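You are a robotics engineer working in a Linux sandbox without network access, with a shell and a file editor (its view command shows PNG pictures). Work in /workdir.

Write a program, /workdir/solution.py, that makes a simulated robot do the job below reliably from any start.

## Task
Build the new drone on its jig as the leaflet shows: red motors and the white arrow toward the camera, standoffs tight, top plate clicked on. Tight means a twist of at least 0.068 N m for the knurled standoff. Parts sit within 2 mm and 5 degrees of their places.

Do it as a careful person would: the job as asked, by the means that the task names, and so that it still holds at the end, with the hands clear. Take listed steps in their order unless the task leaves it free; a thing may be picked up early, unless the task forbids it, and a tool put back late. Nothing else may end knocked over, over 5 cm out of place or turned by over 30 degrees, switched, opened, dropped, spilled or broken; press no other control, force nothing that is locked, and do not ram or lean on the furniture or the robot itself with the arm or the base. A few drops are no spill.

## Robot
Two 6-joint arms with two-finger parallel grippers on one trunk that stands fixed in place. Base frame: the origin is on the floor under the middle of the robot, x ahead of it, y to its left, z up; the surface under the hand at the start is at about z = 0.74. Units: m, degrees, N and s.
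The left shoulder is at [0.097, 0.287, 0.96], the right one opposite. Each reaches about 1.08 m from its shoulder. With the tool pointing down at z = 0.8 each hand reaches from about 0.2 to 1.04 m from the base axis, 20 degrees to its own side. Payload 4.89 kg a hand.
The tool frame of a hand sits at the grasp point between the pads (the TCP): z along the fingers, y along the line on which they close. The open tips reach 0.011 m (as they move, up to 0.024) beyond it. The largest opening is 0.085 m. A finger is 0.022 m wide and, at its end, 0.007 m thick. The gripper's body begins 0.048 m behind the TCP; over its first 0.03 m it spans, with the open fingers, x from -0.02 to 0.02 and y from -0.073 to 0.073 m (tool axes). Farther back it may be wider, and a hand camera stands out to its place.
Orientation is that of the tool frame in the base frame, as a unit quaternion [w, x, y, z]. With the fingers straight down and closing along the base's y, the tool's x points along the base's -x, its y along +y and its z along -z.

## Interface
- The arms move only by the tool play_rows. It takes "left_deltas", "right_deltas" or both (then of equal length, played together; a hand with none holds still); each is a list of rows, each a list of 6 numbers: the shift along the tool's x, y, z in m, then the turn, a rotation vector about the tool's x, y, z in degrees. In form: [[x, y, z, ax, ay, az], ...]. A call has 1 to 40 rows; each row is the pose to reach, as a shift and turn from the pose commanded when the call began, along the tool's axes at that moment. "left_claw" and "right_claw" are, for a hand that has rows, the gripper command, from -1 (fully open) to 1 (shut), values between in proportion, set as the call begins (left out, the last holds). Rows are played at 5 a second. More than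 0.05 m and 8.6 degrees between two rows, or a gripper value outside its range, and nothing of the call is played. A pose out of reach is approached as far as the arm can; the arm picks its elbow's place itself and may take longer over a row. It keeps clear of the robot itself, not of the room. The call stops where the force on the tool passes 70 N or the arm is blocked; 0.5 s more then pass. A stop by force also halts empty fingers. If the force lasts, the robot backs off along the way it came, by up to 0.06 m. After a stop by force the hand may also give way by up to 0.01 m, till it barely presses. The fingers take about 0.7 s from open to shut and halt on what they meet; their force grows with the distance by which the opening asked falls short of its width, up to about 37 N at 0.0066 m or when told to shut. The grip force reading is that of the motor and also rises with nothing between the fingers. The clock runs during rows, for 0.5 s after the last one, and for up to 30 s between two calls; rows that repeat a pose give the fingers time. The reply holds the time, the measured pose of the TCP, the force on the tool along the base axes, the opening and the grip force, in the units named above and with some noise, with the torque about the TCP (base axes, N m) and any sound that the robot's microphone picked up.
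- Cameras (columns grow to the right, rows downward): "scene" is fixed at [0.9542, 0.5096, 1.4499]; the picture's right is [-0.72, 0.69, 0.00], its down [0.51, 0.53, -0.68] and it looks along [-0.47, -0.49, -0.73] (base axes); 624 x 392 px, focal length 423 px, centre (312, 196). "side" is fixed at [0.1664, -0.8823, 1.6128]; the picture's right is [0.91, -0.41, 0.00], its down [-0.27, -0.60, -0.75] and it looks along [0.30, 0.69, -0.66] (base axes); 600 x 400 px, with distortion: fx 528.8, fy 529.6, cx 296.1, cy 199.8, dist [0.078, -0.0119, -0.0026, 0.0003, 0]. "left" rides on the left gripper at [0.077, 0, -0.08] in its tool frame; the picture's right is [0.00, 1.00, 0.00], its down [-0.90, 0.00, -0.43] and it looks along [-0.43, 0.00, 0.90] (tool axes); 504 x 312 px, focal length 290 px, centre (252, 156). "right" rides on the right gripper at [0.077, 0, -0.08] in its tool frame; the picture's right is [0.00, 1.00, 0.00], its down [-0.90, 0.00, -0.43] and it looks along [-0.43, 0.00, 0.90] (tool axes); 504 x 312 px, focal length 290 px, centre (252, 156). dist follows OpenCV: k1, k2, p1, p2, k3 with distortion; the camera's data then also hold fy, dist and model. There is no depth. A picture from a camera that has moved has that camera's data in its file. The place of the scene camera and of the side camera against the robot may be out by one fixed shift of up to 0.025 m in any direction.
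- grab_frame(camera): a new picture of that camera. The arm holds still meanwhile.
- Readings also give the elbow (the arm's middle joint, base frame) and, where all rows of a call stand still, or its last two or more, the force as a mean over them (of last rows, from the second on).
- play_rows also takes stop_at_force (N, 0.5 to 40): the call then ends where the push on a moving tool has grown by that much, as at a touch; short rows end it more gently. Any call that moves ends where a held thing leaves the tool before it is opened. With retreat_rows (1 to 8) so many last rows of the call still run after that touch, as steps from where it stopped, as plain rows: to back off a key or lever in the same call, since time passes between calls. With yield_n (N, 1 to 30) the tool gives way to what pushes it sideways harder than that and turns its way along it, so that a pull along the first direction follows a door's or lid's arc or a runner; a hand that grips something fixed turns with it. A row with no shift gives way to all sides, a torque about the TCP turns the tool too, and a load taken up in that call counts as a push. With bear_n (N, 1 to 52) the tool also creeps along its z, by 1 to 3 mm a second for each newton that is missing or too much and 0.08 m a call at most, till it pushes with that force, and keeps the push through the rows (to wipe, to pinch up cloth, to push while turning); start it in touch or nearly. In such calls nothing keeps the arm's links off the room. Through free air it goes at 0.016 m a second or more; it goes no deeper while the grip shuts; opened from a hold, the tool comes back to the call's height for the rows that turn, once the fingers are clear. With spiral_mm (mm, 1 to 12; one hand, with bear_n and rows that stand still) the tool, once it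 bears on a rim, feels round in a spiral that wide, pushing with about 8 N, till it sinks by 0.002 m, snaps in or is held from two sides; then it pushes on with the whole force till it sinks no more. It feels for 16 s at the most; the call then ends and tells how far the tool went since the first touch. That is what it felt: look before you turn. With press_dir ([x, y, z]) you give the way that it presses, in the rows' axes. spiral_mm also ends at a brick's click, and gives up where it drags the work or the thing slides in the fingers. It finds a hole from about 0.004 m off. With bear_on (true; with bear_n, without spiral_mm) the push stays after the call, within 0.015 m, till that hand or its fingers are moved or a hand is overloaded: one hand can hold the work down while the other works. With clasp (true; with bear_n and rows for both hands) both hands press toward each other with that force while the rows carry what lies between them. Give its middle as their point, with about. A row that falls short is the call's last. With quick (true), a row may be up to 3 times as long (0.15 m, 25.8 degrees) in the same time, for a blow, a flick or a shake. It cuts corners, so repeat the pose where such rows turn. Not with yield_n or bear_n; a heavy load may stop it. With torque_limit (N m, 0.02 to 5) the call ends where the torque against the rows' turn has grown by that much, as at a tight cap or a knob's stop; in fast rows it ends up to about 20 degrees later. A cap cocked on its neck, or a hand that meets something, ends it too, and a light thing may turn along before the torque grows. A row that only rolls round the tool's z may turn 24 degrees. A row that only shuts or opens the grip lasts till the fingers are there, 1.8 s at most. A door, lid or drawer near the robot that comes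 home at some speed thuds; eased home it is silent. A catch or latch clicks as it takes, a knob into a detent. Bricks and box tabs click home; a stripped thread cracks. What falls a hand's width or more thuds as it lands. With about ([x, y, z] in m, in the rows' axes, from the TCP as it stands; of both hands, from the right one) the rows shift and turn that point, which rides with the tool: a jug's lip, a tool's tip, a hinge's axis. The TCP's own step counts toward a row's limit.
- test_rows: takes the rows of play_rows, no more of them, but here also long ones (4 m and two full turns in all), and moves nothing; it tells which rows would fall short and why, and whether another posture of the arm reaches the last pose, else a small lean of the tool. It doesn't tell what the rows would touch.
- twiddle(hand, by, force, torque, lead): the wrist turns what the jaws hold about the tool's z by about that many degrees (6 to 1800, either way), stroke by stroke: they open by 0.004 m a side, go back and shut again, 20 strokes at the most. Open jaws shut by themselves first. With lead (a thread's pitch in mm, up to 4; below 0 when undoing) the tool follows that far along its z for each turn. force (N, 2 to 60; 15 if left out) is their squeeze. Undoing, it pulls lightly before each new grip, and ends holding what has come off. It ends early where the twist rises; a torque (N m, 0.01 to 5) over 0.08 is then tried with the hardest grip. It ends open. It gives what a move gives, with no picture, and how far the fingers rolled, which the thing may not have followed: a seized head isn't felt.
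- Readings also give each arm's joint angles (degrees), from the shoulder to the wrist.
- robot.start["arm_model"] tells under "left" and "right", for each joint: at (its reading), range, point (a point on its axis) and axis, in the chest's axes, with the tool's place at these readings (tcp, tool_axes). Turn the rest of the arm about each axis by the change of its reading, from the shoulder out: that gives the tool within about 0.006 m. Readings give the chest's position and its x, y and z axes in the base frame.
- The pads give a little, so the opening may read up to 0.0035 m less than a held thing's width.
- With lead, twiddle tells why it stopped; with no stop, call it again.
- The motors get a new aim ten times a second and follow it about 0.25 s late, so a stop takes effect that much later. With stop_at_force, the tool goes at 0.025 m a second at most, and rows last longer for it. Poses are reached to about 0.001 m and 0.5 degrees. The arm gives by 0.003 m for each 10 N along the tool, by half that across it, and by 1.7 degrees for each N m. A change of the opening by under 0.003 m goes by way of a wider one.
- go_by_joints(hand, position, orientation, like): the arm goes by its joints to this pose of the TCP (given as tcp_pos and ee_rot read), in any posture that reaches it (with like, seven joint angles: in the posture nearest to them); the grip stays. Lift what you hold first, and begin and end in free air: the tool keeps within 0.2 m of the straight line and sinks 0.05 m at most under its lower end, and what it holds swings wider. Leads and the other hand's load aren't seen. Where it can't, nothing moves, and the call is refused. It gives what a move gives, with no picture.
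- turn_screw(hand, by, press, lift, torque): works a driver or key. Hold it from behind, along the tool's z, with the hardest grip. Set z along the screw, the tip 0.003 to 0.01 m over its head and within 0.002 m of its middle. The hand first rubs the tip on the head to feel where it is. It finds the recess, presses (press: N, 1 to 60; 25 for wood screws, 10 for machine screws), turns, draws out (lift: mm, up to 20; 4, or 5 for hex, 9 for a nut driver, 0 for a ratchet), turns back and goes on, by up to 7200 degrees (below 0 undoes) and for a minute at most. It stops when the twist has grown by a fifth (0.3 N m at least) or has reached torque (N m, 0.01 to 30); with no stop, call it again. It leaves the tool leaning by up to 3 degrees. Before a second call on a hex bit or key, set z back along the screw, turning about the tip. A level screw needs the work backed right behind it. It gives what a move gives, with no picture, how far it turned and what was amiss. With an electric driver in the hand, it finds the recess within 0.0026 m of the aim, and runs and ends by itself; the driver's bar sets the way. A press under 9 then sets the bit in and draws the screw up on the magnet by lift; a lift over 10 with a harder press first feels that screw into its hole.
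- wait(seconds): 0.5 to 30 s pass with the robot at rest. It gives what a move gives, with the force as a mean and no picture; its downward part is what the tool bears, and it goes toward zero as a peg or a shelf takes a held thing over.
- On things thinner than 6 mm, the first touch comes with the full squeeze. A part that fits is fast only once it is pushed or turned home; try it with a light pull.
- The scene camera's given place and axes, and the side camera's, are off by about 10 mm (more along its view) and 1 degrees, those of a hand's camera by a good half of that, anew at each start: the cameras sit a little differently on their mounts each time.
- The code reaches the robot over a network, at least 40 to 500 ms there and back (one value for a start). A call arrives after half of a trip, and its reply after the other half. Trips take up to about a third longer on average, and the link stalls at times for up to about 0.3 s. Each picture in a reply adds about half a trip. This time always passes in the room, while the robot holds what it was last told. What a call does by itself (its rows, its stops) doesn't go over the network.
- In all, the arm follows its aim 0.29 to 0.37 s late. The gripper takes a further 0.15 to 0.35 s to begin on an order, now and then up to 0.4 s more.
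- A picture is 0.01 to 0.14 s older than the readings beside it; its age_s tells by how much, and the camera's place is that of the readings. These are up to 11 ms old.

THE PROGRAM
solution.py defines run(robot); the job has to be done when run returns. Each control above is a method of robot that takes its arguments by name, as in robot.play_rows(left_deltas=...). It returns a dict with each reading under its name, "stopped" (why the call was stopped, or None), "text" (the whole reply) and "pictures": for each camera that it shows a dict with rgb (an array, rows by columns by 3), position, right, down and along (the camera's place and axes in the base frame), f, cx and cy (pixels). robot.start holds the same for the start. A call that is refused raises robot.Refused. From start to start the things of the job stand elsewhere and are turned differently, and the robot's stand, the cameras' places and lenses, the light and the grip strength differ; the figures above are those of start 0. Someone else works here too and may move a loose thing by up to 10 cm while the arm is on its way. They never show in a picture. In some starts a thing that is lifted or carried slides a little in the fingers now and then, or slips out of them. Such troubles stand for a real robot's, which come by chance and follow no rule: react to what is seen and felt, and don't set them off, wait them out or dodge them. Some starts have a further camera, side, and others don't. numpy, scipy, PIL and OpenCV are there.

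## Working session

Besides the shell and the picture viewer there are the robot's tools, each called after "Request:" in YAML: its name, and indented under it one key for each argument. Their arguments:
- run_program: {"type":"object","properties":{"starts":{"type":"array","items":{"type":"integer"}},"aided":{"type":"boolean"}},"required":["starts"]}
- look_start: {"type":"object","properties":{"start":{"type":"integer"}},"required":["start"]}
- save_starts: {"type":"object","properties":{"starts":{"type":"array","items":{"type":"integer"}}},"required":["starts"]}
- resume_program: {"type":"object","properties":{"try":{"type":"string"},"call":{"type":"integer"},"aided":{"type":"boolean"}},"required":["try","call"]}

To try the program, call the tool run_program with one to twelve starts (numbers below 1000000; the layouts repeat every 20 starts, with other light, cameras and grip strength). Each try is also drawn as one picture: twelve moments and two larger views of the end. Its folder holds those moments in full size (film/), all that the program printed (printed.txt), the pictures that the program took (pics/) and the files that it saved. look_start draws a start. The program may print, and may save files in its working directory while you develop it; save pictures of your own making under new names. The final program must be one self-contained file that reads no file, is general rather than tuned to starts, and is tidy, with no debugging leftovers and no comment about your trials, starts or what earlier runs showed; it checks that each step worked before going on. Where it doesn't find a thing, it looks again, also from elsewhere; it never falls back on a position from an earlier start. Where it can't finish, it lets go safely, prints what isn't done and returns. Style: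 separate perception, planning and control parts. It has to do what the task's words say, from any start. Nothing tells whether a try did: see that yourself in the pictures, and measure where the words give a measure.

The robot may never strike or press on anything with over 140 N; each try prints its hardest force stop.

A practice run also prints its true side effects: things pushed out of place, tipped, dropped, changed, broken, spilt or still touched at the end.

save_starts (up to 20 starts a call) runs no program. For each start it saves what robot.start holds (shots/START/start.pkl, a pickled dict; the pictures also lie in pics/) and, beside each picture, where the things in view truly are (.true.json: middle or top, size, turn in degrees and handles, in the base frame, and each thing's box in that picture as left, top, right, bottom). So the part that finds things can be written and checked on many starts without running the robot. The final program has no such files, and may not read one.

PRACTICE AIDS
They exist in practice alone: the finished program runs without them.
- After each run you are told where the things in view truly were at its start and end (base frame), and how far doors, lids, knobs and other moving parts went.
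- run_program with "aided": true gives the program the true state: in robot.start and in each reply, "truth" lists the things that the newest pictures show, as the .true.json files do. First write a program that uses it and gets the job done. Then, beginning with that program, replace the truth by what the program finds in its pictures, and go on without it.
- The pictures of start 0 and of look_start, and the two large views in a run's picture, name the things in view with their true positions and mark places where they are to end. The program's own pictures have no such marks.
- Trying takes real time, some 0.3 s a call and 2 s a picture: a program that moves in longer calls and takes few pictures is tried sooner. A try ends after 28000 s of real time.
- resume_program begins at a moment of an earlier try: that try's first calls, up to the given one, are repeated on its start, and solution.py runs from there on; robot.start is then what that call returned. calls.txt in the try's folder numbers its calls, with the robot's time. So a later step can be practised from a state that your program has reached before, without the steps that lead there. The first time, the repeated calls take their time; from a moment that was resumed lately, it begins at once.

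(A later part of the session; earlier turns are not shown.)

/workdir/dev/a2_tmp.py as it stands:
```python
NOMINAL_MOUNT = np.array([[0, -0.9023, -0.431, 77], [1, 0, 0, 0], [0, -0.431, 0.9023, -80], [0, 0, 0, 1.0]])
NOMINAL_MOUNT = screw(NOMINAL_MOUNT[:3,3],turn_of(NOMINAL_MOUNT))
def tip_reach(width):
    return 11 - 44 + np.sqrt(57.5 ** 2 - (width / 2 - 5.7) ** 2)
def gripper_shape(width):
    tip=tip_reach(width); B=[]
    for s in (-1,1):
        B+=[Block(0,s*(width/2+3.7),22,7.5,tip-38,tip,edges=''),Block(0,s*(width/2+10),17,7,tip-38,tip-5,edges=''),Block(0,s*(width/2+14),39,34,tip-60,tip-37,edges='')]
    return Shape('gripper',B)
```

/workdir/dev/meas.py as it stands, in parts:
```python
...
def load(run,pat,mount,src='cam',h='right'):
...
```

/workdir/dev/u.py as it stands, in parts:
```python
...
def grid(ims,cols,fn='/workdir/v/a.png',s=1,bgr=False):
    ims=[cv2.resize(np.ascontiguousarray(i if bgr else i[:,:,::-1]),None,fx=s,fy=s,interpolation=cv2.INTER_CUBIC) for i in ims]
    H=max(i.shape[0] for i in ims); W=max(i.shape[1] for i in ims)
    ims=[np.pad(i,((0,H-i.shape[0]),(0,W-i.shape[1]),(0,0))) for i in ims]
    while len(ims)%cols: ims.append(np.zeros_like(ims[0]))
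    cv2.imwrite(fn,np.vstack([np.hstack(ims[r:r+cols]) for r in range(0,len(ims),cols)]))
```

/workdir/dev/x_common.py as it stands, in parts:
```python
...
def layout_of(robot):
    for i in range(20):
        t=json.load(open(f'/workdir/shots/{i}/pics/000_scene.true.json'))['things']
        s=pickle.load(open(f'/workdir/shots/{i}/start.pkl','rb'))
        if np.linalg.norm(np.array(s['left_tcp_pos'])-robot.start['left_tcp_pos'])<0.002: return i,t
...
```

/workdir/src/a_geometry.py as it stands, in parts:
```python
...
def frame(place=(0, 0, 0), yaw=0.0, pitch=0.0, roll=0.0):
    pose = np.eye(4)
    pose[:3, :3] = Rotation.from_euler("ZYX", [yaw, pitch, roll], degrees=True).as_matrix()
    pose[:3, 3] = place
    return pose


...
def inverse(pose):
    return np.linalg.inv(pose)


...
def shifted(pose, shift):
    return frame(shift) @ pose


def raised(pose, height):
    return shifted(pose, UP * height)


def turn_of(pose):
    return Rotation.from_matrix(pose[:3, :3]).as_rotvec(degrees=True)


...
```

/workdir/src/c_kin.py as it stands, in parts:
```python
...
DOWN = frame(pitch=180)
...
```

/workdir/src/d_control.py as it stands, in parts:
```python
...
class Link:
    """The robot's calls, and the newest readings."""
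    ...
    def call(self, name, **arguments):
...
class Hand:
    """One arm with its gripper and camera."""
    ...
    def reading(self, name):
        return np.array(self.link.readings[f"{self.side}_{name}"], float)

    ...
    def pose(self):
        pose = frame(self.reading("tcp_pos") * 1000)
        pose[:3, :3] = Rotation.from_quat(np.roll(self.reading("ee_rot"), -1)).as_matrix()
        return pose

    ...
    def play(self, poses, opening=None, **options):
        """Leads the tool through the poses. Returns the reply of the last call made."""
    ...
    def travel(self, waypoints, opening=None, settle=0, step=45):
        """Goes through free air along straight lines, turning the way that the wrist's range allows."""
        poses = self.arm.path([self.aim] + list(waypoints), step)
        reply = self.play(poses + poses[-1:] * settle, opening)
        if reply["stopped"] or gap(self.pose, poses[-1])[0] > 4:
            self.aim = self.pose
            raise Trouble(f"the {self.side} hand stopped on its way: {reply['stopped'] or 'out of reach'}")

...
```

```bash
cd /workdir; cat src/a_geometry.py src/a_shapes.py
```

```text
"""Builds the drone on its jig, in the order that the leaflet shows.

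The file has five parts: geometry and the shapes of the things, perception, planning,
control, and the job itself. Lengths are in millimetres and angles in degrees throughout;
only the Hand class and the pictures convert from and to the robot's metres.
"""
import itertools

import cv2
import numpy as np
from scipy.spatial.transform import Rotation

# ======================================================================================
# Geometry
# ======================================================================================
UP = np.array([0.0, 0.0, 1.0])


def unit(v):
    return v / np.maximum(np.linalg.norm(v, axis=-1, keepdims=True), 1e-9)


def dot(a, b):
    return (a * b).sum(-1)


def wrap(angle):
    return (angle + 180.0) % 360.0 - 180.0


def frame(place=(0, 0, 0), yaw=0.0, pitch=0.0, roll=0.0):
    pose = np.eye(4)
    pose[:3, :3] = Rotation.from_euler("ZYX", [yaw, pitch, roll], degrees=True).as_matrix()
    pose[:3, 3] = place
    return pose


def screw(shift, turn):
    """The pose with this shift and this rotation vector."""
    pose = frame(shift)
    pose[:3, :3] = Rotation.from_rotvec(turn, degrees=True).as_matrix()
    return pose


def inverse(pose):
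    return np.linalg.inv(pose)


def apply(pose, points):
    return np.asarray(points, float) @ pose[:3, :3].T + pose[:3, 3]


def shifted(pose, shift):
    return frame(shift) @ pose


def raised(pose, height):
    return shifted(pose, UP * height)


def turn_of(pose):
    return Rotation.from_matrix(pose[:3, :3]).as_rotvec(degrees=True)


def yaw_of(pose):
    return np.degrees(np.arctan2(pose[1, 0], pose[0, 0]))


def tilt_of(pose):
    return np.degrees(np.arccos(np.clip(pose[2, 2], -1, 1)))


def gap(a, b):
    """Distance and angle between two poses."""
    step = inverse(a) @ b
    return np.linalg.norm(step[:3, 3]), np.linalg.norm(turn_of(step))


def blend(a, b, share):
    step = inverse(a) @ b
    return a @ screw(step[:3, 3] * share, turn_of(step) * share)


def turned_about(pose, point, turn):
    """The pose turned by a rotation vector (base axes) about a point."""
    return frame(point) @ screw((0, 0, 0), turn) @ frame(-np.asarray(point, float)) @ pose


class Block:
    """An upright prism with rounded corners, of which all shapes are made.

    edges names the edges that pictures show well: t the top rim, b the bottom rim, v the
    upright ones, c creases too (not only outlines). tone is the colour of its top.
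    """

    def __init__(self, x, y, length, width, z0, z1, r=0.0, yaw=0.0, bevel=0.0, edges="tbv", tone=None):
        self.pose = frame((x, y, 0), yaw)
        self.half = np.array([length, width]) / 2
        self.z0, self.z1, self.r, self.bevel, self.edges, self.tone = z0, z1, r, bevel, edges, tone

    def local(self, points):
        return (points - self.pose[:3, 3]) @ self.pose[:3, :3]

    def flat_distance(self, xy):
        q = np.abs(xy) - (self.half - self.r)
        return np.linalg.norm(np.maximum(q, 0), axis=-1) + np.minimum(q.max(-1), 0) - self.r

    def distance(self, points):
        p = self.local(points)
        flat = self.flat_distance(p[..., :2])
        high = np.maximum(self.z0 - p[..., 2], p[..., 2] - self.z1)
        return np.hypot(np.maximum(flat, 0), np.maximum(high, 0)) + np.minimum(np.maximum(flat, high), 0)

    def hides(self, points, eye, margin):
        """Which of the lines from the points to the eye pass within the margin of the block."""
        p, ray = self.local(points), self.local(eye) - self.local(points)
        ray = np.where(np.abs(ray) < 1e-6, 1e-6, ray)
        a = (np.r_[-self.half, self.z0] - margin - p) / ray
        b = (np.r_[self.half, self.z1] + margin - p) / ray
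        enter, leave = np.maximum(np.minimum(a, b).max(1), 0), np.minimum(np.maximum(a, b).min(1), 1)
        hit = enter < leave
        if self.r > 0 and hit.any():
            along = enter[hit, None] + (leave - enter)[hit, None] * np.linspace(0, 1, 7)
            passing = p[hit, None, :2] + along[..., None] * ray[hit, None, :2]
            hit[hit] = self.flat_distance(passing).min(1) < margin
        return hit

    def outline(self, spacing):
        """Points on the outline at z = 0 and its outward normals there."""
        points, normals = [], []
        core = self.half - self.r
        for side in range(4):
            out = np.array([np.cos(side * np.pi / 2), np.sin(side * np.pi / 2), 0])
            along = np.cross(UP, out)
            depth, reach = core[side % 2], core[1 - side % 2]
            for share in spread(2 * reach, spacing):
                points.append(out * (depth + self.r) + along * reach * (2 * share - 1))
                normals.append(out)
            for share in spread(self.r * np.pi / 2, min(spacing, self.r) if self.r > 0.9 else spacing):
                normals.append(out * np.cos(share * np.pi / 2) + along * np.sin(share * np.pi / 2))
                points.append(out * depth + along * reach + normals[-1] * self.r)
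        return apply(self.pose, points), np.array(normals) @ self.pose[:3, :3].T

    def edge_samples(self, spacing):
        """Rows of: core point, the two faces' normals, radius, crease flag, way to the twin rim."""
        points, normals = self.outline(spacing)
        crease, thick = "c" in self.edges, self.z1 - self.z0
        rows = []
        for p, n in zip(points, normals):
            if "t" in self.edges:
                rows.append([*(p - n * self.bevel + UP * (self.z1 - self.bevel)), *UP, *n, self.bevel, crease, -thick])
            if "b" in self.edges:
                rows.append([*(p + UP * self.z0), *-UP, *n, 0, False, thick])
        if "v" in self.edges:
            for (sx, sy), share in itertools.product(CORNERS, spread(thick - self.bevel, spacing)):
                core = apply(self.pose, [*((self.half - self.r) * (sx, sy)), self.z0 + share * (thick - self.bevel)])
                rows.append([*core, *self.pose[:3, 0] * sx, *self.pose[:3, 1] * sy, self.r, crease and self.r < 1, 0])
        return np.array(rows, float).reshape(-1, 12)


CORNERS = [(1, 1), (-1, 1), (-1, -1), (1, -1)]


def spread(length, spacing):
    count = int(round(length / spacing + 0.013))
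    return (np.arange(count) + 0.5) / max(count, 1)


def disc(x, y, diameter, z0, z1, **looks):
    return Block(x, y, diameter, diameter, z0, z1, r=diameter / 2, **looks)


def ring(x, y, diameter, z):
    """A round hole or mark in a level face."""
    angles = np.linspace(0, 2 * np.pi, int(np.clip(diameter * 3.3, 10, 20)), endpoint=False)
    out = np.c_[np.cos(angles), np.sin(angles), 0 * angles]
    return mark_rows(np.array([x, y, z]) + out * diameter / 2, out)


def painted(corners, z, spacing=1.0):
    """A polygon drawn on a level face."""
    corners = np.c_[corners, np.full(len(corners), z)]
    points, normals = [], []
    for a, b in zip(corners, np.roll(corners, -1, 0)):
        for share in spread(np.linalg.norm(b - a), spacing):
            points.append(a + (b - a) * share)
            normals.append(unit(np.cross(b - a, UP)))
    return mark_rows(np.array(points), np.array(normals))


def mark_rows(points, normals):
    return np.array([[*p, *UP, *n, 0, 2, 0] for p, n in zip(points, normals)], float)


class Shape:
    """A rigid thing: blocks, and the holes and marks on them."""

    def __init__(self, name, blocks, marks=(), spacing=1.5):
        self.name, self.blocks = name, blocks
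        rows, owners = [], []
        for number, block in enumerate(blocks):
            own = block.edge_samples(spacing)
            on_edge = own[:, :3] + unit(own[:, 3:6] + own[:, 6:9]) * own[:, 9:10] + own[:, 6:9] * 0.7
            for other in blocks:
                if other is not block and len(own):
                    keep = other.distance(on_edge + own[:, 3:6] * -0.2) > 0.1
                    own, on_edge = own[keep], on_edge[keep]
            rows.append(own)
            owners += [number] * len(own)
        for number, mark in enumerate(marks):
            rows.append(mark)
            owners += [len(blocks) + number] * len(mark)
        self.rows, self.owner = np.vstack(rows), np.array(owners)

    def distance(self, points):
        return np.min([block.distance(points) for block in self.blocks], axis=0)

    def hides(self, points, eye, margin):
        return np.any([block.hides(points, eye, margin) for block in self.blocks], axis=0)

    def hides_own(self, points, owners, eye):
        hidden = np.zeros(len(points), bool)
        for number, block in enumerate(self.blocks):
            hidden |= block.hides(points, eye, -0.05) & (owners != number)
        return hidden

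    def edges_from(self, eye):
        """All edge samples as seen from an eye: points, tangents, outward normals, shown or not."""
        core, face_a, face_b, radius, kind = (self.rows[:, s] for s in (np.s_[:3], np.s_[3:6], np.s_[6:9], np.s_[9:10], 10))
        points = core
        for _ in range(2):
            sight = unit(eye - points)
            a, b = dot(face_a, sight), dot(face_b, sight)
            outline = (a > 0) != (b > 0)
            out = unit(np.where(outline[:, None], face_a * np.abs(b)[:, None] + face_b * np.abs(a)[:, None], face_a + face_b))
            points = core + out * radius
        shown = np.where(kind == 2, a > 0.3, outline | ((kind == 1) & (a > 0) & (b > 0)))
        out = np.where((outline & (kind != 2))[:, None], out, face_b)
        return points, np.cross(face_a, face_b), out, shown


# ======================================================================================
# Shapes. A part's z = 0 is its underside. The jig's x points from the camera to the tail.
# ======================================================================================
TABLE = 740.0
STUD, POST, MOTOR = 21.2, 10.0, 113.1
BOARD_TOP, SEAT, PLATE, BAR, CLAMP = 8.0, 23.7, 2.5, 4.0, 2.0


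def jig_shape():
    blocks = [Block(0, 0, 208.2, 208.2, 0.5, BOARD_TOP, edges="tbvc"),
              Block(0, 0, 31.7, 31.7, BOARD_TOP, SEAT, edges="tbvc")]
    wall = dict(r=1, bevel=2.3, edges="t")
    for end, width in ((-1, 39.4), (1, 49.2)):
        blocks += [Block(end * 67.7, 0, 22.3, width, BOARD_TOP, SEAT, edges="tbvc"),
                   Block(end * 76.4, 0, 4.9, width, SEAT, 30.5, **wall)]
        blocks += [Block(end * 68.7, side * (width - 4.9) / 2, 20.3, 4.9, SEAT, 30.5, **wall) for side in (-1, 1)]
    for yaw in (45, 135, -135, -45):
        turn = frame(yaw=yaw)
        blocks.append(Block(*apply(turn, (110.5, 0, 0))[:2], 19.7, 41.6, BOARD_TOP, 26.4, yaw=yaw, edges="tbvc"))
        blocks += [Block(*apply(turn, (112.5, side * 18.4, 0))[:2], 13.7, 4.9, 26.4, 31.8, yaw=yaw, **wall) for side in (-1, 1)]
    return Shape("jig", blocks, [ring(sx * 20.1, sy * 96.4, 6.8, 8.3) for sx, sy in CORNERS], spacing=3)


def bottom_shape():
    blocks = [Block(0, 0, 56.2, 56.2, 0, PLATE, r=4.5), Block(-36.2, 0, 72.4, 26.2, 0, PLATE, r=2.5),
              Block(36.2, 0, 72.4, 35.8, 0, PLATE, r=2.5), Block(-56.5, 0, 18.2, 21.8, PLATE, 24.4, r=2, bevel=2),
              Block(58.2, 0.5, 7.9, 15.2, PLATE, 17.5, r=1.5), Block(-69, 0, 8, 13, 7, 20, edges="")]
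    blocks += [disc(sx * STUD, sy * STUD, 3.9, PLATE, 17.6, bevel=0.8, edges="tv") for sx, sy in CORNERS]
    blocks += [disc(sx * POST, sy * POST, 2.7, PLATE, 5.5, edges="") for sx, sy in CORNERS]
    return Shape("bottom plate", blocks)


def arm_shape(name):
    blocks = [Block(60.5, 0, 105, 13, 0, BAR, r=1.8), disc(MOTOR, 0, 29, 0, BAR),
              disc(MOTOR, 0, 27.3, BAR, 24.6, bevel=1.6, edges="tv"), disc(MOTOR, 0, 4.9, 24.6, 38.5, bevel=0.5, edges="tv"),
              Block(74.4, 0, 11.1, 13, BAR, 6, edges="t")]
    return Shape(name, blocks, [ring(14.1, 0, 3.3, BAR), ring(30, 0, 4.4, BAR)])


def clamp_shape():
    blocks = [Block(0, 0, 56, 56, 0, CLAMP, r=4.3, edges="tc")]
    blocks += [disc(sx * POST, sy * POST, 5.1, CLAMP, 4.3) for sx, sy in CORNERS]
    blocks += [disc(sx * POST, sy * POST, 2.8, 4.3, 13.5, bevel=0.6, edges="tv") for sx, sy in CORNERS]
    return Shape("clamp plate", blocks, [ring(sx * STUD, sy * STUD, 4.7, CLAMP) for sx, sy in CORNERS])


def controller_shape():
    blocks = [Block(0, 0, 28, 28, 9.2, 10.6, r=2.6, edges="tc"), Block(0, 0, 28, 28, 0, 1.6, r=2.6, edges="b"),
              Block(0, 0, 26, 26, 1.6, 9.2, edges="")]
    arrow = [(-12.3, 0), (-1.85, -7.35), (-1.85, -2.65), (10.25, -2.65), (10.25, 2.65), (-1.85, 2.65), (-1.85, 7.35)]
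    return Shape("flight controller", blocks, [painted(arrow, 10.6)] + [ring(sx * POST, sy * POST, 3.8, 10.6) for sx, sy in CORNERS])


def top_shape():
    blocks = [Block(0, 0, 56, 55.8, 7.2, 8.9, r=5.5), Block(0, 0, 86.2, 29.8, 7.2, 8.9, r=3.5),
              Block(0, 0, 29.7, 22.9, 8.9, 23, r=2, bevel=2)]
    blocks += [disc(sx * STUD, sy * STUD, 15, 0.4, 7.2, edges="bv") for sx, sy in CORNERS]
    return Shape("top plate", blocks)


def tip_reach(width):
    """How far the finger tips reach beyond the TCP at this opening."""
    return np.sqrt(57.5 ** 2 - (width / 2 - 5.7) ** 2) - 33


def gripper_shape(width):
    tip, blocks = tip_reach(width), []
    for side in (-1, 1):
        blocks += [Block(0, side * (width / 2 + 3.75), 22, 7.5, tip - 38, tip, edges=""),
                   Block(0, side * (width / 2 + 10), 17, 7, tip - 38, tip - 5, edges=""),
                   Block(0, side * (width / 2 + 14), 39, 34, tip - 60, tip - 37, edges="")]
    return Shape("fingers", blocks)


NOMINAL_MOUNT = frame((77, 0, -80), pitch=-25.5) @ frame(yaw=90)
JIG, BOTTOM, CLAMP_PLATE, CONTROLLER, TOP = jig_shape(), bottom_shape(), clamp_shape(), controller_shape(), top_shape()
RED_ARM, BLUE_ARM = arm_shape("red motor arm"), arm_shape("blue motor arm")
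STANDOFF = Shape("standoff", [disc(0, 0, 9.9, 0, 24, bevel=1.5)], spacing=1.0)
```

```bash
cd /workdir; cat src/b_fit.py src/c_kin.py src/d_control.py dev/build.py dev/x_common.py dev/x_survey.py dev/u.py
```

```text
# ======================================================================================
# Perception
# ======================================================================================
class View:
    """One picture of a hand's camera, with the pose of the tool when it was taken."""

    def __init__(self, picture, tool, mount, width):
        self.rgb, self.tool, self.mount = picture["rgb"], tool, mount
        self.f, self.centre = picture["f"], np.array([picture["cx"], picture["cy"]]) - 0.5
        self.size = np.array(self.rgb.shape[1::-1])
        self.fingers = gripper_shape(width)
        smooth = cv2.GaussianBlur(self.rgb.astype(np.float32), (0, 0), 0.6)
        self.slopes = [cv2.Scharr(smooth, cv2.CV_32F, *order) / 32 for order in ((1, 0), (0, 1))]

    @property
    def camera(self):
        return self.tool @ self.mount.pose

    def project(self, points):
        p = apply(inverse(self.camera), points)
        return p[..., :2] / np.maximum(p[..., 2:], 1.0) * self.f + self.centre

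    def rays(self, pixels):
        flat = (np.asarray(pixels, float) - self.centre) / self.f
        return np.concatenate([flat, np.ones_like(flat[..., :1])], -1) @ self.camera[:3, :3].T

    def on_level(self, pixels, z):
        rays, eye = self.rays(pixels), self.camera[:3, 3]
        return eye + rays * ((z - eye[2]) / rays[..., 2:])

    def shows(self, points, others=(), border=3):
        """Which points lie in the picture, not behind the fingers or the other things."""
        pixels = self.project(points)
        free = ((pixels > border) & (pixels < self.size - 1 - border)).all(-1)
        for shape, pose, margin in [(self.fingers, self.tool, 0.8)] + [(s, p, 0.0) for s, p in others]:
            if free.any():
                back = inverse(pose)
                free[free] = ~shape.hides(apply(back, points[free]), apply(back, self.camera[:3, 3]), margin)
        return free

    def nearest_edges(self, pixels, normals, reach):
        """For each pixel, the offset along its normal of the best edge within reach, and its strength."""
        offsets = np.arange(-reach - 0.5, reach + 0.6, 0.5)
        grid = (pixels[:, None] + offsets[None, :, None] * normals[:, None]).astype(np.float32)
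        gx, gy = (cv2.remap(s, grid, None, cv2.INTER_CUBIC) for s in self.slopes)
        nx, ny = normals[:, 0, None, None], normals[:, 1, None, None]
        across, along = np.linalg.norm(gx * nx + gy * ny, axis=2), np.linalg.norm(gx * ny - gy * nx, axis=2)
        middle = across[:, 1:-1]
        peak = (middle >= across[:, :-2]) & (middle > across[:, 2:]) & (middle > 1.5 * along[:, 1:-1])
        best = np.argmax(peak * np.sqrt(middle) * np.exp(-(offsets[1:-1] / reach) ** 2), axis=1)
        row = np.arange(len(best))
        before, at, after = (across[row, best + k] for k in range(3))
        fine = 0.25 * (after - before) / np.maximum(2 * at - before - after, 1e-6)
        return offsets[best + 1] + np.clip(fine, -0.25, 0.25), at * peak[row, best]


class Mount:
    """Where a camera sits on its hand."""

    def __init__(self):
        self.pose = NOMINAL_MOUNT.copy()


def visible_edges(shape, pose, view, others=()):
    """The shape's edge samples that the view shows: indices, points, pixels, normals, trust."""
    eye = apply(inverse(pose), view.camera[:3, 3])
    points, tangents, out, shown = shape.edges_from(eye)
    outside = points + 0.15 * np.c_[out[:, :2], np.abs(out[:, 2])]
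    shown[shown] = ~shape.hides_own(outside[shown], shape.owner[shown], eye)
    world = apply(pose, points)
    shown[shown] = view.shows(world[shown], others)
    index = np.flatnonzero(shown)
    world, pixels = world[index], view.project(world[index])

    def image_step(vectors):
        return view.project(world + vectors @ pose[:3, :3].T) - pixels

    along = unit(image_step(tangents[index] * 0.1))
    normals = np.c_[along[:, 1], -along[:, 0]]
    normals *= np.where(dot(normals, image_step(out[index] * 0.1)) < 0, -1, 1)[:, None]
    # The two rims of a thin plate blur into each other when they are a pixel or two apart.
    twin = np.abs(dot(image_step(shape.rows[index, 11:12] * UP), normals))
    side_shows = dot(shape.rows[index, 6:9], eye - points[index]) > 0
    trust = np.where(side_shows & (twin > 0.6) & (twin < 3), 0.25, 1.0)
    return index, world, pixels, normals, trust


def edge_equations(shape, pose, view, reach, others=()):
    """Matches the shape's edges in one view: points, pixels per mm of each, offsets, weights."""
    index, world, pixels, normals, trust = visible_edges(shape, pose, view, others)
    if not len(index):
        return index, world, world, trust, trust
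    offsets, strength = view.nearest_edges(pixels, normals, reach)
    camera = view.camera
    p = apply(inverse(camera), world)
    gain = np.c_[normals, -dot(normals, p[:, :2]) / p[:, 2]] * (view.f / p[:, 2:])
    return index, world, gain @ camera[:3, :3].T, offsets, trust * np.clip((strength - 2) / 8, 0, 1)


def pose_rows(world, gain, pivot):
    """How a shift, and a turn about the pivot, move each matched edge in the picture."""
    return np.c_[gain, np.radians(np.cross(world - pivot, gain))]


def robust(offsets, scale):
    return 1 / (1 + (offsets / scale) ** 2) ** 2


def fit_pose(shape, pose, views, reaches=(5, 4, 3, 2, 2, 2), others=(), firmness=None):
    """Moves the shape till its edges lie on those in the views.

    firmness gives, for the shifts and turns along the base axes, how far (mm, degrees) the
    first pose may be out.
    """
    first = pose
    middle = shape.rows[:, :3].mean(0)
    prior = np.diag(1 / np.square(firmness if firmness is not None else [30, 30, 30, 30, 30, 30], dtype=float))
    for reach in reaches:
        pivot = apply(pose, middle)
        found = [edge_equations(shape, pose, view, reach, others) for view in views]
        world, gain, offsets, weights = (np.concatenate([f[k] for f in found]) for k in range(1, 5))
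        rows = pose_rows(world, gain, pivot)
        drift = np.r_[pivot - apply(first, middle), turn_of(pose @ inverse(first))]
        step = np.zeros(6)
        for scale in (reach, reach / 2, reach / 3):
            weighted = rows.T * (weights * robust(offsets - rows @ step, scale))
            step = np.linalg.solve(weighted @ rows + prior + np.eye(6) * 0.02, weighted @ offsets - prior @ drift)
        pose = shifted(turned_about(pose, pivot, step[3:]), step[:3])
    return pose


# ======================================================================================
# Planning
# ======================================================================================
DOWN = frame(pitch=180)


class Kinematics:
    """An arm's joints, from the model that the robot gives."""

    def __init__(self, model, readings, tool):
        chest, axes = np.array(readings["chest position"]), np.array(readings["chest axes"])
        used = np.linalg.norm(model["axis"], axis=1) > 0.5
        self.rest, self.limits = np.array(model["at"])[used], np.array(model["range"])[used]
        self.points = (np.array(model["point"])[used] @ axes + chest) * 1000
        self.axes = unit(np.array(model["axis"])[used] @ axes)
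        self.tool = tool

    def forward(self, joints):
        """The tool's pose, and a point and the direction of each joint's axis."""
        chain, points, axes = np.eye(4), [], []
        for point, axis, change in zip(self.points, self.axes, np.radians(joints - self.rest)):
            points.append(apply(chain, point))
            axes.append(chain[:3, :3] @ axis)
            step = np.eye(4)
            step[:3, :3] = cv2.Rodrigues(axis * change)[0]
            step[:3, 3] = point - step[:3, :3] @ point
            chain = chain @ step
        return chain @ self.tool, np.array(points), np.array(axes)

    def solve(self, pose, margin=0.0):
        """The joint angles that reach the pose in the arm's usual posture, or None."""
        def bearing(tool):
            return np.degrees(np.arctan2(*(tool[:2, 3] - self.points[0, :2])[::-1]))

        joints, swing = self.rest.copy(), wrap(bearing(pose) - bearing(self.tool))
        joints[0] += swing * self.axes[0, 2]
        joints[-1] += wrap(yaw_of(pose) - yaw_of(self.tool) - swing) * self.axes[-1, 2]
        for _ in range(25):
            tool, points, axes = self.forward(joints)
            error = np.r_[(pose - tool)[:3, 3] / 300, cv2.Rodrigues(pose[:3, :3] @ tool[:3, :3].T)[0].ravel()]
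            if np.abs(error).max() < 1e-4:
                joints[-1] = wrap(joints[-1])
                inside = (joints > self.limits[:, 0] + margin) & (joints < self.limits[:, 1] - margin)
                return joints if inside.all() else None
            slopes = np.c_[np.cross(axes, tool[:3, 3] - points) / 300, axes].T
            step = np.linalg.solve(slopes.T @ slopes + 1e-5 * np.eye(6), slopes.T @ error)
            joints += np.degrees(step * min(1, 0.4 / np.abs(step).max()))
        return None

    def path(self, waypoints, step):
        """Rows along straight lines between the waypoints, within the limits of one row."""
        poses = []
        for a, b in zip(waypoints, waypoints[1:]):
            start, end = self.solve(a, -3), self.solve(b, -3)
            if start is None or end is None:
                raise Trouble("a pose is out of the arm's reach")
            shares = np.linspace(0, 1, 13)
            turning = [a] + [self.forward(start + (end - start) * share)[0] for share in shares[1:-1]] + [b]
            turn = max(gap(p, q)[1] for p, q in zip(turning, turning[1:])) * 12
            count = int(max(1, np.ceil(gap(a, b)[0] / step), np.ceil(turn / 8.3)))
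            for share in np.arange(1, count + 1) / count:
                pose = self.forward(start + (end - start) * share)[0] if share < 1 else b.copy()
                pose[:3, 3] = a[:3, 3] + (b - a)[:3, 3] * share
                poses.append(pose)
        return poses


def looking_at(point, distance, yaw, slant, mount=NOMINAL_MOUNT):
    """The tool pose whose camera sees the point from this distance, slant degrees off plumb."""
    tool = frame(yaw=yaw) @ frame(pitch=25.5 - slant) @ DOWN
    camera = tool @ mount
    return shifted(tool, np.asarray(point) - distance * camera[:3, 2] - camera[:3, 3])


# ======================================================================================
# Control
# ======================================================================================
class Trouble(Exception):
    """A step did not go as planned."""


class Link:
    """The robot's calls, and the newest readings."""

    def __init__(self, robot):
        self.robot, self.readings = robot, robot.start

    def call(self, name, **arguments):
        try:
            reply = getattr(self.robot, name)(**arguments)
        except self.robot.Refused as refusal:
            raise Trouble(f"{name} was refused: {refusal}")
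        if "time" in reply:
            self.readings = reply
        return reply


class Hand:
    """One arm with its gripper and camera."""

    def __init__(self, link, side):
        self.link, self.side = link, side
        self.arm = Kinematics(link.readings["arm_model"][side], link.readings, self.pose)
        self.mount = Mount()
        self.aim = self.pose

    def reading(self, name):
        return np.array(self.link.readings[f"{self.side}_{name}"], float)

    @property
    def pose(self):
        pose = frame(self.reading("tcp_pos") * 1000)
        pose[:3, :3] = Rotation.from_quat(np.roll(self.reading("ee_rot"), -1)).as_matrix()
        return pose

    @property
    def width(self):
        return float(self.reading("width")) * 1000

    def play(self, poses, opening=None, **options):
        """Leads the tool through the poses. Returns the reply of the last call made."""
        if opening is not None:
            options[f"{self.side}_claw"] = claw_command(opening)
        while True:
            steps = [inverse(self.aim) @ pose for pose in poses[:40]]
            turns = [turn_of(step) for step in steps]
            count = next((k for k, turn in enumerate(turns) if np.linalg.norm(turn) > 165), len(steps))
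            rows = [[*(step[:3, 3] / 1000), *turn] for step, turn in zip(steps[:count], turns)]
            reply = self.link.call("play_rows", **{f"{self.side}_deltas": np.round(rows, 6).tolist()}, **options)
            self.aim, poses = self.pose if reply["stopped"] else poses[count - 1], poses[count:]
            if reply["stopped"] or not poses:
                return reply

    def travel(self, waypoints, opening=None, settle=0, step=45):
        """Goes through free air along straight lines, turning the way that the wrist's range allows."""
        poses = self.arm.path([self.aim] + list(waypoints), step)
        reply = self.play(poses + poses[-1:] * settle, opening)
        if reply["stopped"] or gap(self.pose, poses[-1])[0] > 4:
            self.aim = self.pose
            raise Trouble(f"the {self.side} hand stopped on its way: {reply['stopped'] or 'out of reach'}")

    def view(self):
        picture = self.link.call("grab_frame", camera=self.side)["pictures"][self.side]
        return View(picture, self.pose, self.mount, self.width)


def claw_command(opening):
    return float(np.clip(1 - opening / 42.5, -1, 1))
import sys,glob
def source(): return ''.join(open(f).read() for f in sorted(glob.glob('/workdir/src/*.py')))
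if __name__=='__main__':
    open('/workdir/solution.py','w').write(source()+''.join('\n\n'+open('/workdir/dev/'+f).read() for f in sys.argv[1:]))
import pickle, json, time, os
def layout_of(robot):
    for i in range(20):
        t=json.load(open(f'/workdir/shots/{i}/pics/000_scene.true.json'))['things']
        s=pickle.load(open(f'/workdir/shots/{i}/start.pkl','rb'))
        if np.linalg.norm(np.array(s['left_tcp_pos'])-robot.start['left_tcp_pos'])<0.002: return i,t
def ps(T): return str(np.round(T[:3,3],2))+str(np.round(Rotation.from_matrix(T[:3,:3]).as_euler('ZYX',degrees=True),2))
def run(robot):
    t0=time.time()
    i,truth=layout_of(robot)
    J=np.array([x for x in truth if x['name']=='camera box'][0]['centre'])*1000+[90,-375,-10]
    link=Link(robot); L,R=Hand(link,'left'),Hand(link,'right'); out=[]
    def shot(h,T,tag):
        h.travel([T],settle=2); v=h.view(); out.append((h.side,tag,v.rgb,v.tool,T,h.width))
        print(tag,ps(inverse(T)@h.pose),h.reading('joint angles'),np.round(h.arm.solve(T),1))
    L.travel([frame((400,520,1050))@DOWN])
    for x in (-200,-70,60,): shot(R,looking_at(J+[x,-200,0],310,0,15),'survey')
    shot(R,looking_at(J+[170,-200,0],330,0,25),'survey')
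    shot(R,looking_at(J+[150,20,0],330,0,25),'survey')
    shot(R,looking_at(J+[-70,20,0],310,0,15),'survey')
    shot(R,looking_at(J+[-200,20,0],310,0,15),'survey')
    for yaw,slant in ((-70,40),(0,0),(0,50),(80,40),(160,20)): shot(R,looking_at(J+[0,0,15],240,yaw,slant),'cal')
    R.travel([frame((400,-520,1050))@DOWN])
    for x in (-200,-70,60,): shot(L,looking_at(J+[x,250,0],310,0,15),'survey')
    shot(L,looking_at(J+[170,250,0],330,0,25),'survey')
    for yaw,slant in ((70,40),(0,0),(0,50),(-80,40),(-160,20)):
        T=looking_at(J+[0,0,15],240,yaw,slant)
        if L.arm.solve(T,5) is None: print('unreachable',yaw,slant); continue
        shot(L,T,'cal')
    pickle.dump((i,J,out),open('survey.pkl','wb'))
    print('real',time.time()-t0)
import pickle,cv2,numpy as np,glob,json
def snap(run,n,h='right'):
    return pickle.load(open(glob.glob(f'/workdir/runs/{run}_*')[0]+f'/snap_{n}.pkl','rb'))['pictures'][h]
def grid(ims,cols,fn='/workdir/v/a.png',s=1,bgr=False):
    ims=[cv2.resize(np.ascontiguousarray(i if bgr else i[:,:,::-1]),None,fx=s,fy=s,interpolation=cv2.INTER_CUBIC) for i in ims]
    H=max(i.shape[0] for i in ims); W=max(i.shape[1] for i in ims)
    ims=[np.pad(i,((0,H-i.shape[0]),(0,W-i.shape[1]),(0,0))) for i in ims]
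    while len(ims)%cols: ims.append(np.zeros_like(ims[0]))
    cv2.imwrite(fn,np.vstack([np.hstack(ims[r:r+cols]) for r in range(0,len(ims),cols)]))
```

View /workdir/start0/pics/000_scene.png

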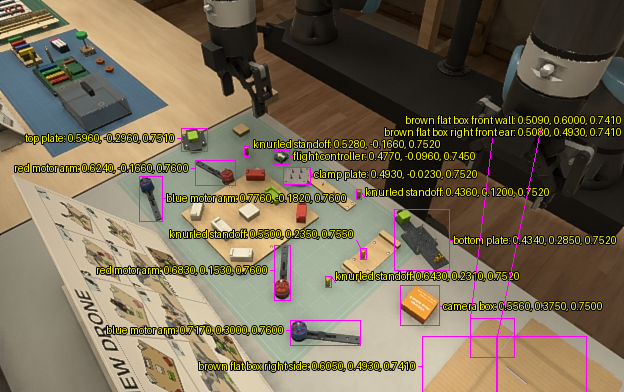

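```bash
cd /workdir/dev; cat meas.py; python3 -c "
from u import *
i,J,out=pickle.load(open('/workdir/runs/005_start0/survey.pkl','rb'))
grid([o[2] for o in out if o[1]=='survey'],3)
"; python3 -c "
import json
t=json.load(open('/workdir/shots/0/pics/000_scene.true.json'))
print(t.keys())
for x in t['things']: print(x)
"
```

```text
import sys,glob,pickle
for f in ('../src/a_geometry.py','a2_tmp.py','../src/b_fit.py','geo.py'): exec(open(f).read())
from u import grid
from scipy.optimize import least_squares
def campose(p):
    C=np.eye(4); C[:3,:3]=np.array([p['right'],p['down'],p['along']]).T; C[:3,3]=p['position']*1000
    return screw(C[:3,3],turn_of(C))
def load(run,pat,mount,src='cam',h='right'):
    V=[]
    for f in sorted(glob.glob(f'../runs/{run}_*/snap_{pat}.pkl')):
        r=pickle.load(open(f,'rb')); p=r['pictures'][h]
        T=campose(p)@inverse(NOMINAL_MOUNT)
        if src=='tcp':
            T=np.eye(4); T[:3,3]=r['pose'][0]*1000; T[:3,:3]=r['pose'][1]
        V.append(View(p,T,mount,85.3))
    return V
def overlay(shape,pose,v,s=3,pad=12,others=()):
    i,w,px,n,t=visible_edges(shape,pose,v,others)
    im=cv2.resize((255*(v.rgb/255.)**0.8).astype('uint8'),None,fx=s,fy=s,interpolation=cv2.INTER_CUBIC)
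    if not len(i): return im[:10,:10]
    for q in px: cv2.circle(im,tuple(np.round(((q+.5)*s-.5)*16).astype(int)),14,(255,0,255),-1,cv2.LINE_AA,4)
    a=np.maximum(px.min(0)-pad,0).astype(int)*s; b=(px.max(0)+pad).astype(int)*s
    return im[a[1]:b[1],a[0]:b[0]]
def joint(build,P,sets,free,reaches=(6,5,4,3,2,2,2),cal=False,flat=True,verbose=True):
    """sets: list of [pose, views]; fits geometry, poses and optionally the mounts"""
    P=dict(P)
    for reach in reaches:
        sh=build(P); dsh=[build({**P,k:P[k]+1e-4}) for k in free]
        J=[];O=[];W=[]; ns=len(sets); nf=len(free)
        for si,(pose,views) in enumerate(sets):
            for v in views:
                idx,world,gain,off,w=edge_equations(sh,pose,v,reach)
                if not len(idx): continue
                r=np.zeros((len(idx),12*ns+nf))
                r[:,12*si:12*si+6]=pose_rows(world,gain,pose[:3,3])
                if cal:
                    c=v.camera; q=-pose_rows(world,gain,c[:3,3]); r[:,12*si+6:12*si+12]=np.c_[q[:,:3]@c[:3,:3],q[:,3:]@c[:3,:3]]
                eye=apply(inverse(pose),v.camera[:3,3])
                for k,d in enumerate(dsh):
                    if len(d.rows)!=len(sh.rows): continue
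                    r[:,12*ns+k]=dot(apply(pose,d.edges_from(eye)[0][idx])-world,gain)/1e-4
                J.append(r);O.append(off);W.append(w)
        J=np.vstack(J);O=np.concatenate(O);W=np.concatenate(W); x=np.zeros(J.shape[1])
        damp=np.r_[np.tile([.01,.01,.01,.01,.01,.01]+[.01]*6,ns),np.ones(nf)*1.0]
        for sc in (reach,reach/2,reach/3,reach/3):
            A=J.T*(W*robust(O-J@x,sc)); Hs=A@J+np.diag(damp); x=np.linalg.solve(Hs,A@O)
        for si,s in enumerate(sets):
            s[0]=shifted(turned_about(s[0],s[0][:3,3],x[12*si+3:12*si+6]),x[12*si:12*si+3])
            if cal: m=s[1][0].mount; m.pose=m.pose@screw(x[12*si+6:12*si+9],x[12*si+9:12*si+12])
        for k,n in enumerate(free): P[n]+=np.clip(x[12*ns+k],-1.5,1.5)
    sd=np.sqrt(np.diag(np.linalg.inv(Hs)))
    if verbose:
        print('median',np.median(np.abs((O-J@x)[W>0.5])),'n',(W>.5).sum(),len(W))
        print(' '.join('%s=%.2f(%.2f)'%(n,P[n],sd[12*ns+k]) for k,n in enumerate(free)))
        for s in sets: print(ps(s[0]),'mount',ps(inverse(NOMINAL_MOUNT)@s[1][0].mount.pose))
    return P
def ps(T): return str(np.round(T[:3,3],2))+str(np.round(Rotation.from_matrix(T[:3,:3]).as_euler('ZYX',degrees=True),2))
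m3=Mount(); m3.pose=m3.pose@screw([-0.92,-1.29,-8.47],[.114,.072,.086])
m4=Mount(); m4.pose=m4.pose@screw([-3.35,1.01,4.66],[.28,-.222,-.306])
dict_keys(['time_s', 'things'])
{'name': 'bottom plate', 'centre': [0.434, 0.285, 0.752], 'size': [0.056, 0.145, 0.024], 'yaw': -16.0, 'tilt': 0, 'foot_top_z': [0.74, 0.764], 'box': [394, 209, 449, 270]}
{'name': 'red motor arm', 'centre': [0.624, -0.166, 0.76], 'size': [0.118, 0.029, 0.04], 'yaw': 101.0, 'tilt': 0, 'foot_top_z': [0.74, 0.78], 'box': [195, 160, 235, 185]}
{'name': 'red motor arm', 'centre': [0.683, 0.153, 0.76], 'size': [0.118, 0.029, 0.04], 'yaw': 46.0, 'tilt': 0, 'foot_top_z': [0.74, 0.78], 'box': [274, 245, 290, 300]}
{'name': 'blue motor arm', 'centre': [0.717, 0.3, 0.76], 'size': [0.118, 0.029, 0.04], 'yaw': -50.0, 'tilt': 0, 'foot_top_z': [0.74, 0.78], 'box': [290, 320, 360, 345]}
{'name': 'blue motor arm', 'centre': [0.776, -0.182, 0.76], 'size': [0.118, 0.029, 0.04], 'yaw': -106.0, 'tilt': 0, 'foot_top_z': [0.74, 0.78], 'box': [139, 176, 162, 221]}
{'name': 'clamp plate', 'centre': [0.493, -0.023, 0.752], 'size': [0.056, 0.056, 0.015], 'yaw': -142.0, 'tilt': 8, 'foot_top_z': [0.74, 0.763], 'box': [283, 167, 310, 184]}
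{'name': 'flight controller', 'centre': [0.477, -0.096, 0.745], 'size': [0.028, 0.028, 0.011], 'yaw': 7.0, 'tilt': 0, 'foot_top_z': [0.74, 0.751], 'box': [273, 150, 289, 164]}
{'name': 'knurled standoff', 'centre': [0.528, -0.166, 0.752], 'size': [0.01, 0.01, 0.024], 'yaw': 45.0, 'tilt': 0, 'foot_top_z': [0.74, 0.764], 'box': [244, 146, 249, 156]}
{'name': 'knurled standoff', 'centre': [0.436, 0.12, 0.752], 'size': [0.01, 0.01, 0.024], 'yaw': 5.0, 'tilt': 0, 'foot_top_z': [0.74, 0.764], 'box': [356, 189, 361, 199]}
{'name': 'knurled standoff', 'centre': [0.55, 0.235, 0.755], 'size': [0.01, 0.01, 0.024], 'yaw': 108.0, 'tilt': 0, 'foot_top_z': [0.743, 0.767], 'box': [360, 248, 366, 259]}
{'name': 'knurled standoff', 'centre': [0.643, 0.231, 0.752], 'size': [0.01, 0.01, 0.024], 'yaw': -34.0, 'tilt': 0, 'foot_top_z': [0.74, 0.764], 'box': [325, 276, 331, 287]}
{'name': 'top plate', 'centre': [0.596, -0.296, 0.751], 'size': [0.057, 0.086, 0.023], 'yaw': -24.0, 'tilt': 0, 'foot_top_z': [0.74, 0.763], 'box': [181, 128, 207, 151]}
{'name': 'camera box', 'centre': [0.556, 0.375, 0.75], 'size': [0.048, 0.048, 0.02], 'yaw': -85.0, 'tilt': 0, 'foot_top_z': [0.74, 0.76], 'box': [400, 285, 439, 325]}
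{'name': 'brown flat box right front ear', 'centre': [0.508, 0.493, 0.741], 'handles': [[0.486, 0.498, 0.741]], 'moves': 'turns', 'axis': [0.0, 1.0, 0.0], 'pivot': [0.538, 0.493, 0.741], 'now': -0.0, 'shut_open': [90.0, 0.0], 'box': [470, 318, 514, 357]}
{'name': 'brown flat box right side', 'centre': [0.605, 0.493, 0.741], 'moves': 'turns', 'axis': [-1.0, 0.0, 0.0], 'pivot': [0.605, 0.519, 0.741], 'now': -0.0, 'shut_open': [90.0, 0.0], 'box': [422, 336, 496, 392]}
{'name': 'brown flat box front wall', 'centre': [0.509, 0.6, 0.741], 'moves': 'turns', 'axis': [0.0, 1.0, 0.0], 'pivot': [0.535, 0.6, 0.741], 'now': -0.0, 'shut_open': [90.0, 0.0], 'box': [497, 336, 586, 392]}
```

View /workdir/v/a.png

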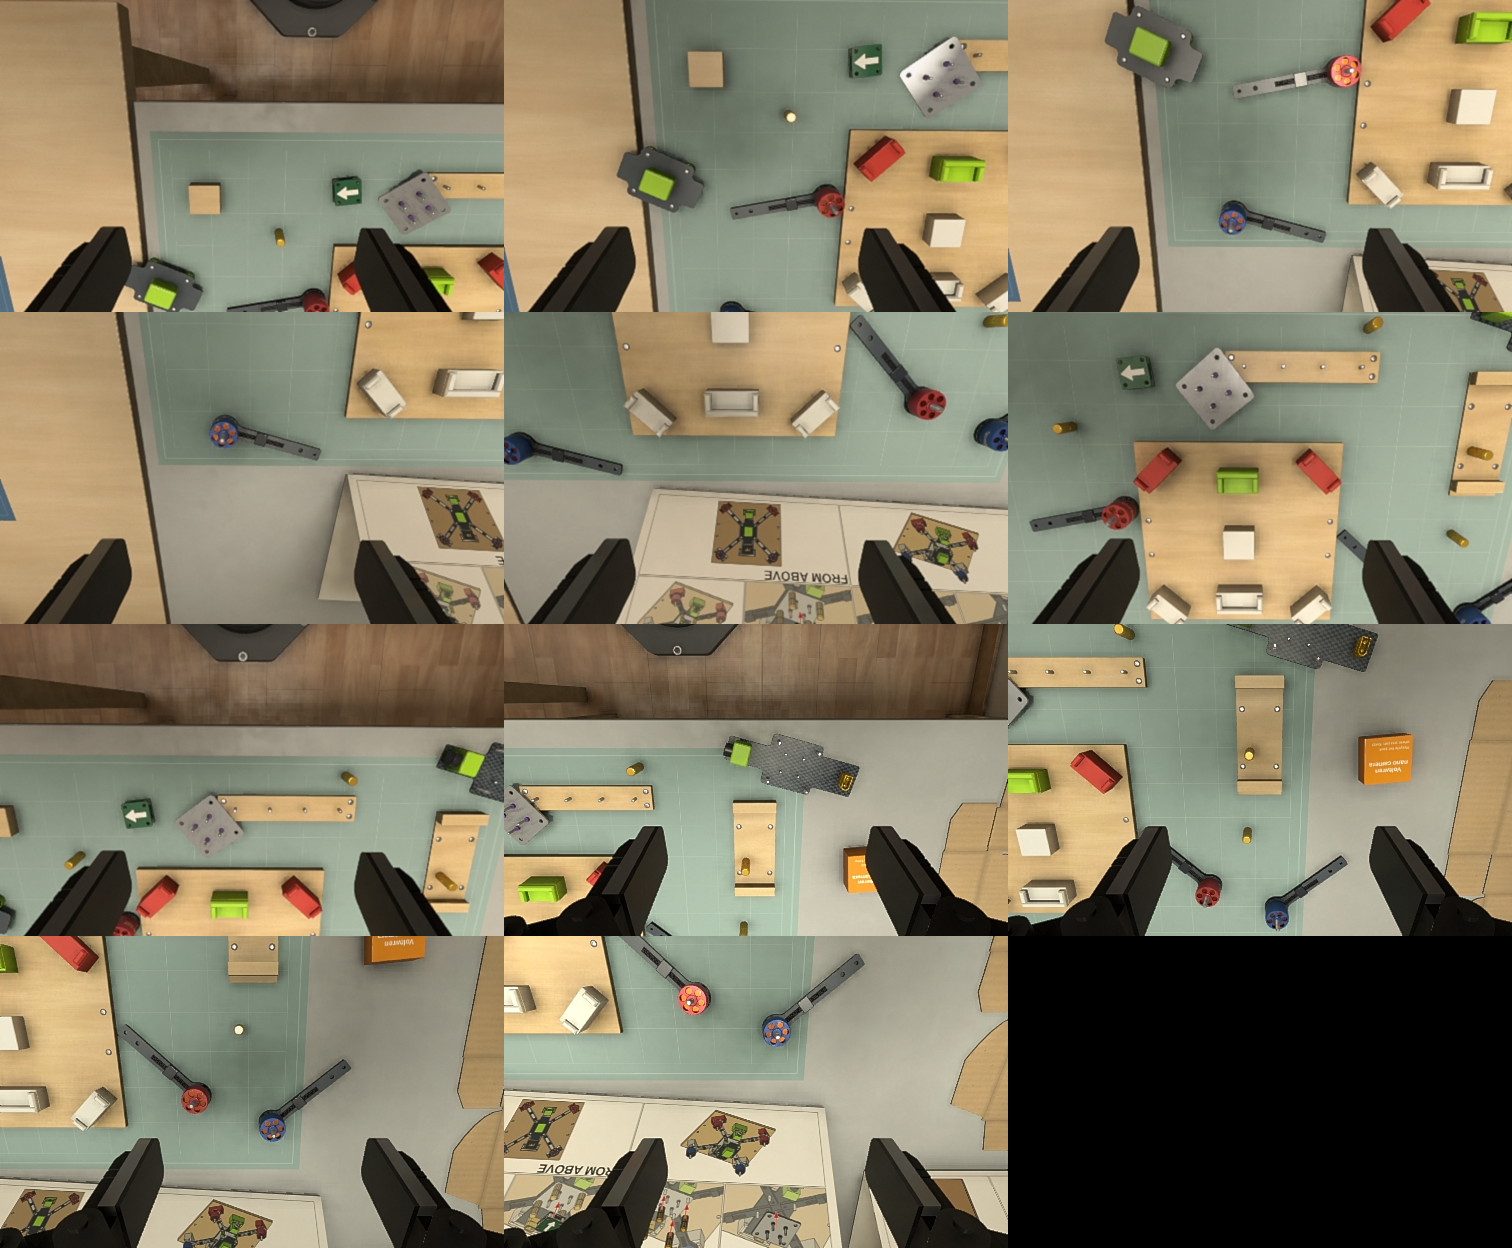

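```bash
cd /workdir/dev; cat > x_small.py <<'EOF'
def run(robot):
    i,truth=layout_of(robot)
    J=np.array([x for x in truth if x['name']=='camera box'][0]['centre'])*1000+[90,-375,-10]
    link=Link(robot); L,R=Hand(link,'left'),Hand(link,'right')
    f=open('log.txt','w')
    def rep(tag,h):
        d=h.pose[:3,3]-h.aim[:3,3]; a=turn_of(h.pose@inverse(h.aim))
        print('%-14s'%tag,'t=%.1f'%link.readings['time'],np.round(d,2),np.round(a,2),h.reading('ft_force'),file=f,flush=True)
    L.travel([frame((400,520,1050))@DOWN])
    T=frame(J+[0,0,100],0)@DOWN
    R.travel([T]); rep('arrive',R)
    for k in range(3): link.call('wait',seconds=0.5); rep('wait',R)
    R.play([T]); rep('same',R)
    R.play([T]*3); rep('same3',R)
    for ax in range(3):
        for s in (0.2,0.2,0.2,0.5,1,3,-0.2,-0.2,-0.2,-0.5,-1,-3):
            v=np.zeros(3); v[ax]=s
            T=shifted(T,v); R.play([T,T]); rep('ax%d %.1f'%(ax,s),R)
    for s in (-10,-10,-10,-10,10,10,20,-20,-20,40):
        T=raised(T,s); R.play([T,T]); rep('z %.1f'%s,R)
    for s in (1,2,5,-1,-2,-5,20,-20):
        T=T@frame(yaw=s); R.travel([T],settle=1); rep('yaw %.1f'%s,R)
    for k in range(3):
        R.travel([shifted(T,(100,-100,50))],settle=2); rep('away',R)
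        R.travel([T],settle=2); rep('back',R)
        link.call('wait',seconds=1); rep('wait',R)
    for o in (60,40,30,20,14,10,5,0,10,14,20,30,85):
        R.play([T],opening=o); print('open',o,R.width,R.reading('gripper_force'),link.readings['time'],file=f)
    print(link.readings['text'],file=f)
EOF
python3 build.py x_common.py x_small.py
```

```text
(no output)
```

Request:
run_program:
  starts: [0]

```text
start 0: the program ran to its end; ended at 105 s after 83 calls; force stops 0; side effects: none; picture: runs/006_start0/film.png
truly, at the start (base frame, m): bottom plate middle [0.434, 0.285, 0.752], turned -16.0 degrees; red motor arm middle [0.624, -0.166, 0.76], turned 101.0 degrees; red motor arm middle [0.683, 0.153, 0.76], turned 46.0 degrees; blue motor arm middle [0.717, 0.3, 0.76], turned -50.0 degrees; blue motor arm middle [0.776, -0.182, 0.76], turned -106.0 degrees; clamp plate middle [0.493, -0.023, 0.752], turned -142.0 degrees; flight controller middle [0.477, -0.096, 0.745], turned 7.0 degrees; knurled standoff middle [0.528, -0.166, 0.752], turned 45.0 degrees; knurled standoff middle [0.436, 0.12, 0.752], turned 5.0 degrees; knurled standoff middle [0.55, 0.235, 0.755], turned 108.0 degrees; knurled standoff middle [0.643, 0.231, 0.752], turned -34.0 degrees; top plate middle [0.596, -0.296, 0.751], turned -24.0 degrees; camera box middle [0.556, 0.375, 0.75], turned -85.0 degrees; brown flat box right front ear middle [0.508, 0.493, 0.741], turned to -0.0 degrees (shut 90.0, open 0.0); brown flat box right side middle [0.605, 0.493, 0.741], turned to -0.0 degrees (shut 90.0, open 0.0); brown flat box front wall middle [0.509, 0.6, 0.741], turned to -0.0 degrees (shut 90.0, open 0.0)
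truly, at the end (base frame, m): bottom plate middle [0.434, 0.285, 0.752], turned -16.0 degrees; red motor arm middle [0.624, -0.166, 0.76], turned 101.0 degrees; red motor arm middle [0.683, 0.153, 0.76], turned 46.0 degrees; blue motor arm middle [0.717, 0.3, 0.76], turned -50.0 degrees; blue motor arm middle [0.776, -0.182, 0.76], turned -106.0 degrees; clamp plate middle [0.493, -0.023, 0.752], turned -142.0 degrees; flight controller middle [0.477, -0.096, 0.745], turned 7.0 degrees; knurled standoff middle [0.528, -0.166, 0.752], turned 45.0 degrees; knurled standoff middle [0.436, 0.12, 0.752], turned 5.0 degrees; knurled standoff middle [0.55, 0.235, 0.755], turned 108.0 degrees; knurled standoff middle [0.643, 0.231, 0.752], turned -34.0 degrees; top plate middle [0.596, -0.296, 0.751], turned -24.0 degrees; drone leaflet middle [0.922, 0.111, 0.873], turned -94.0 degrees; brown flat box inner wall middle [0.453, 0.6, 0.741], turned to -0.0 degrees (shut 90.0, open 0.0); brown flat box right front ear middle [0.508, 0.493, 0.741], turned to -0.0 degrees (shut 90.0, open 0.0); brown flat box wall top middle [0.481, 0.6, 0.741], turned to -0.0 degrees (shut 90.0, open 0.0)
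truly, parts that move: brown flat box right front ear turns from 90 (shut) to 0 (open) degrees: -0 at the start, -0 to -0 on the way, -0 at the end; brown flat box right side turns from 90 (shut) to 0 (open) degrees: -0 at the start, -0 to -0 on the way, -0 at the end; brown flat box front wall turns from 90 (shut) to 0 (open) degrees: -0 at the start, -0 to -0 on the way, -0 at the end; brown flat box inner wall turns from 90 (shut) to 0 (open) degrees: -0 at the start, -0 to -0 on the way, -0 at the end; brown flat box wall top turns from 90 (shut) to 0 (open) degrees: -0 at the start, -0 to -0 on the way, -0 at the end
```

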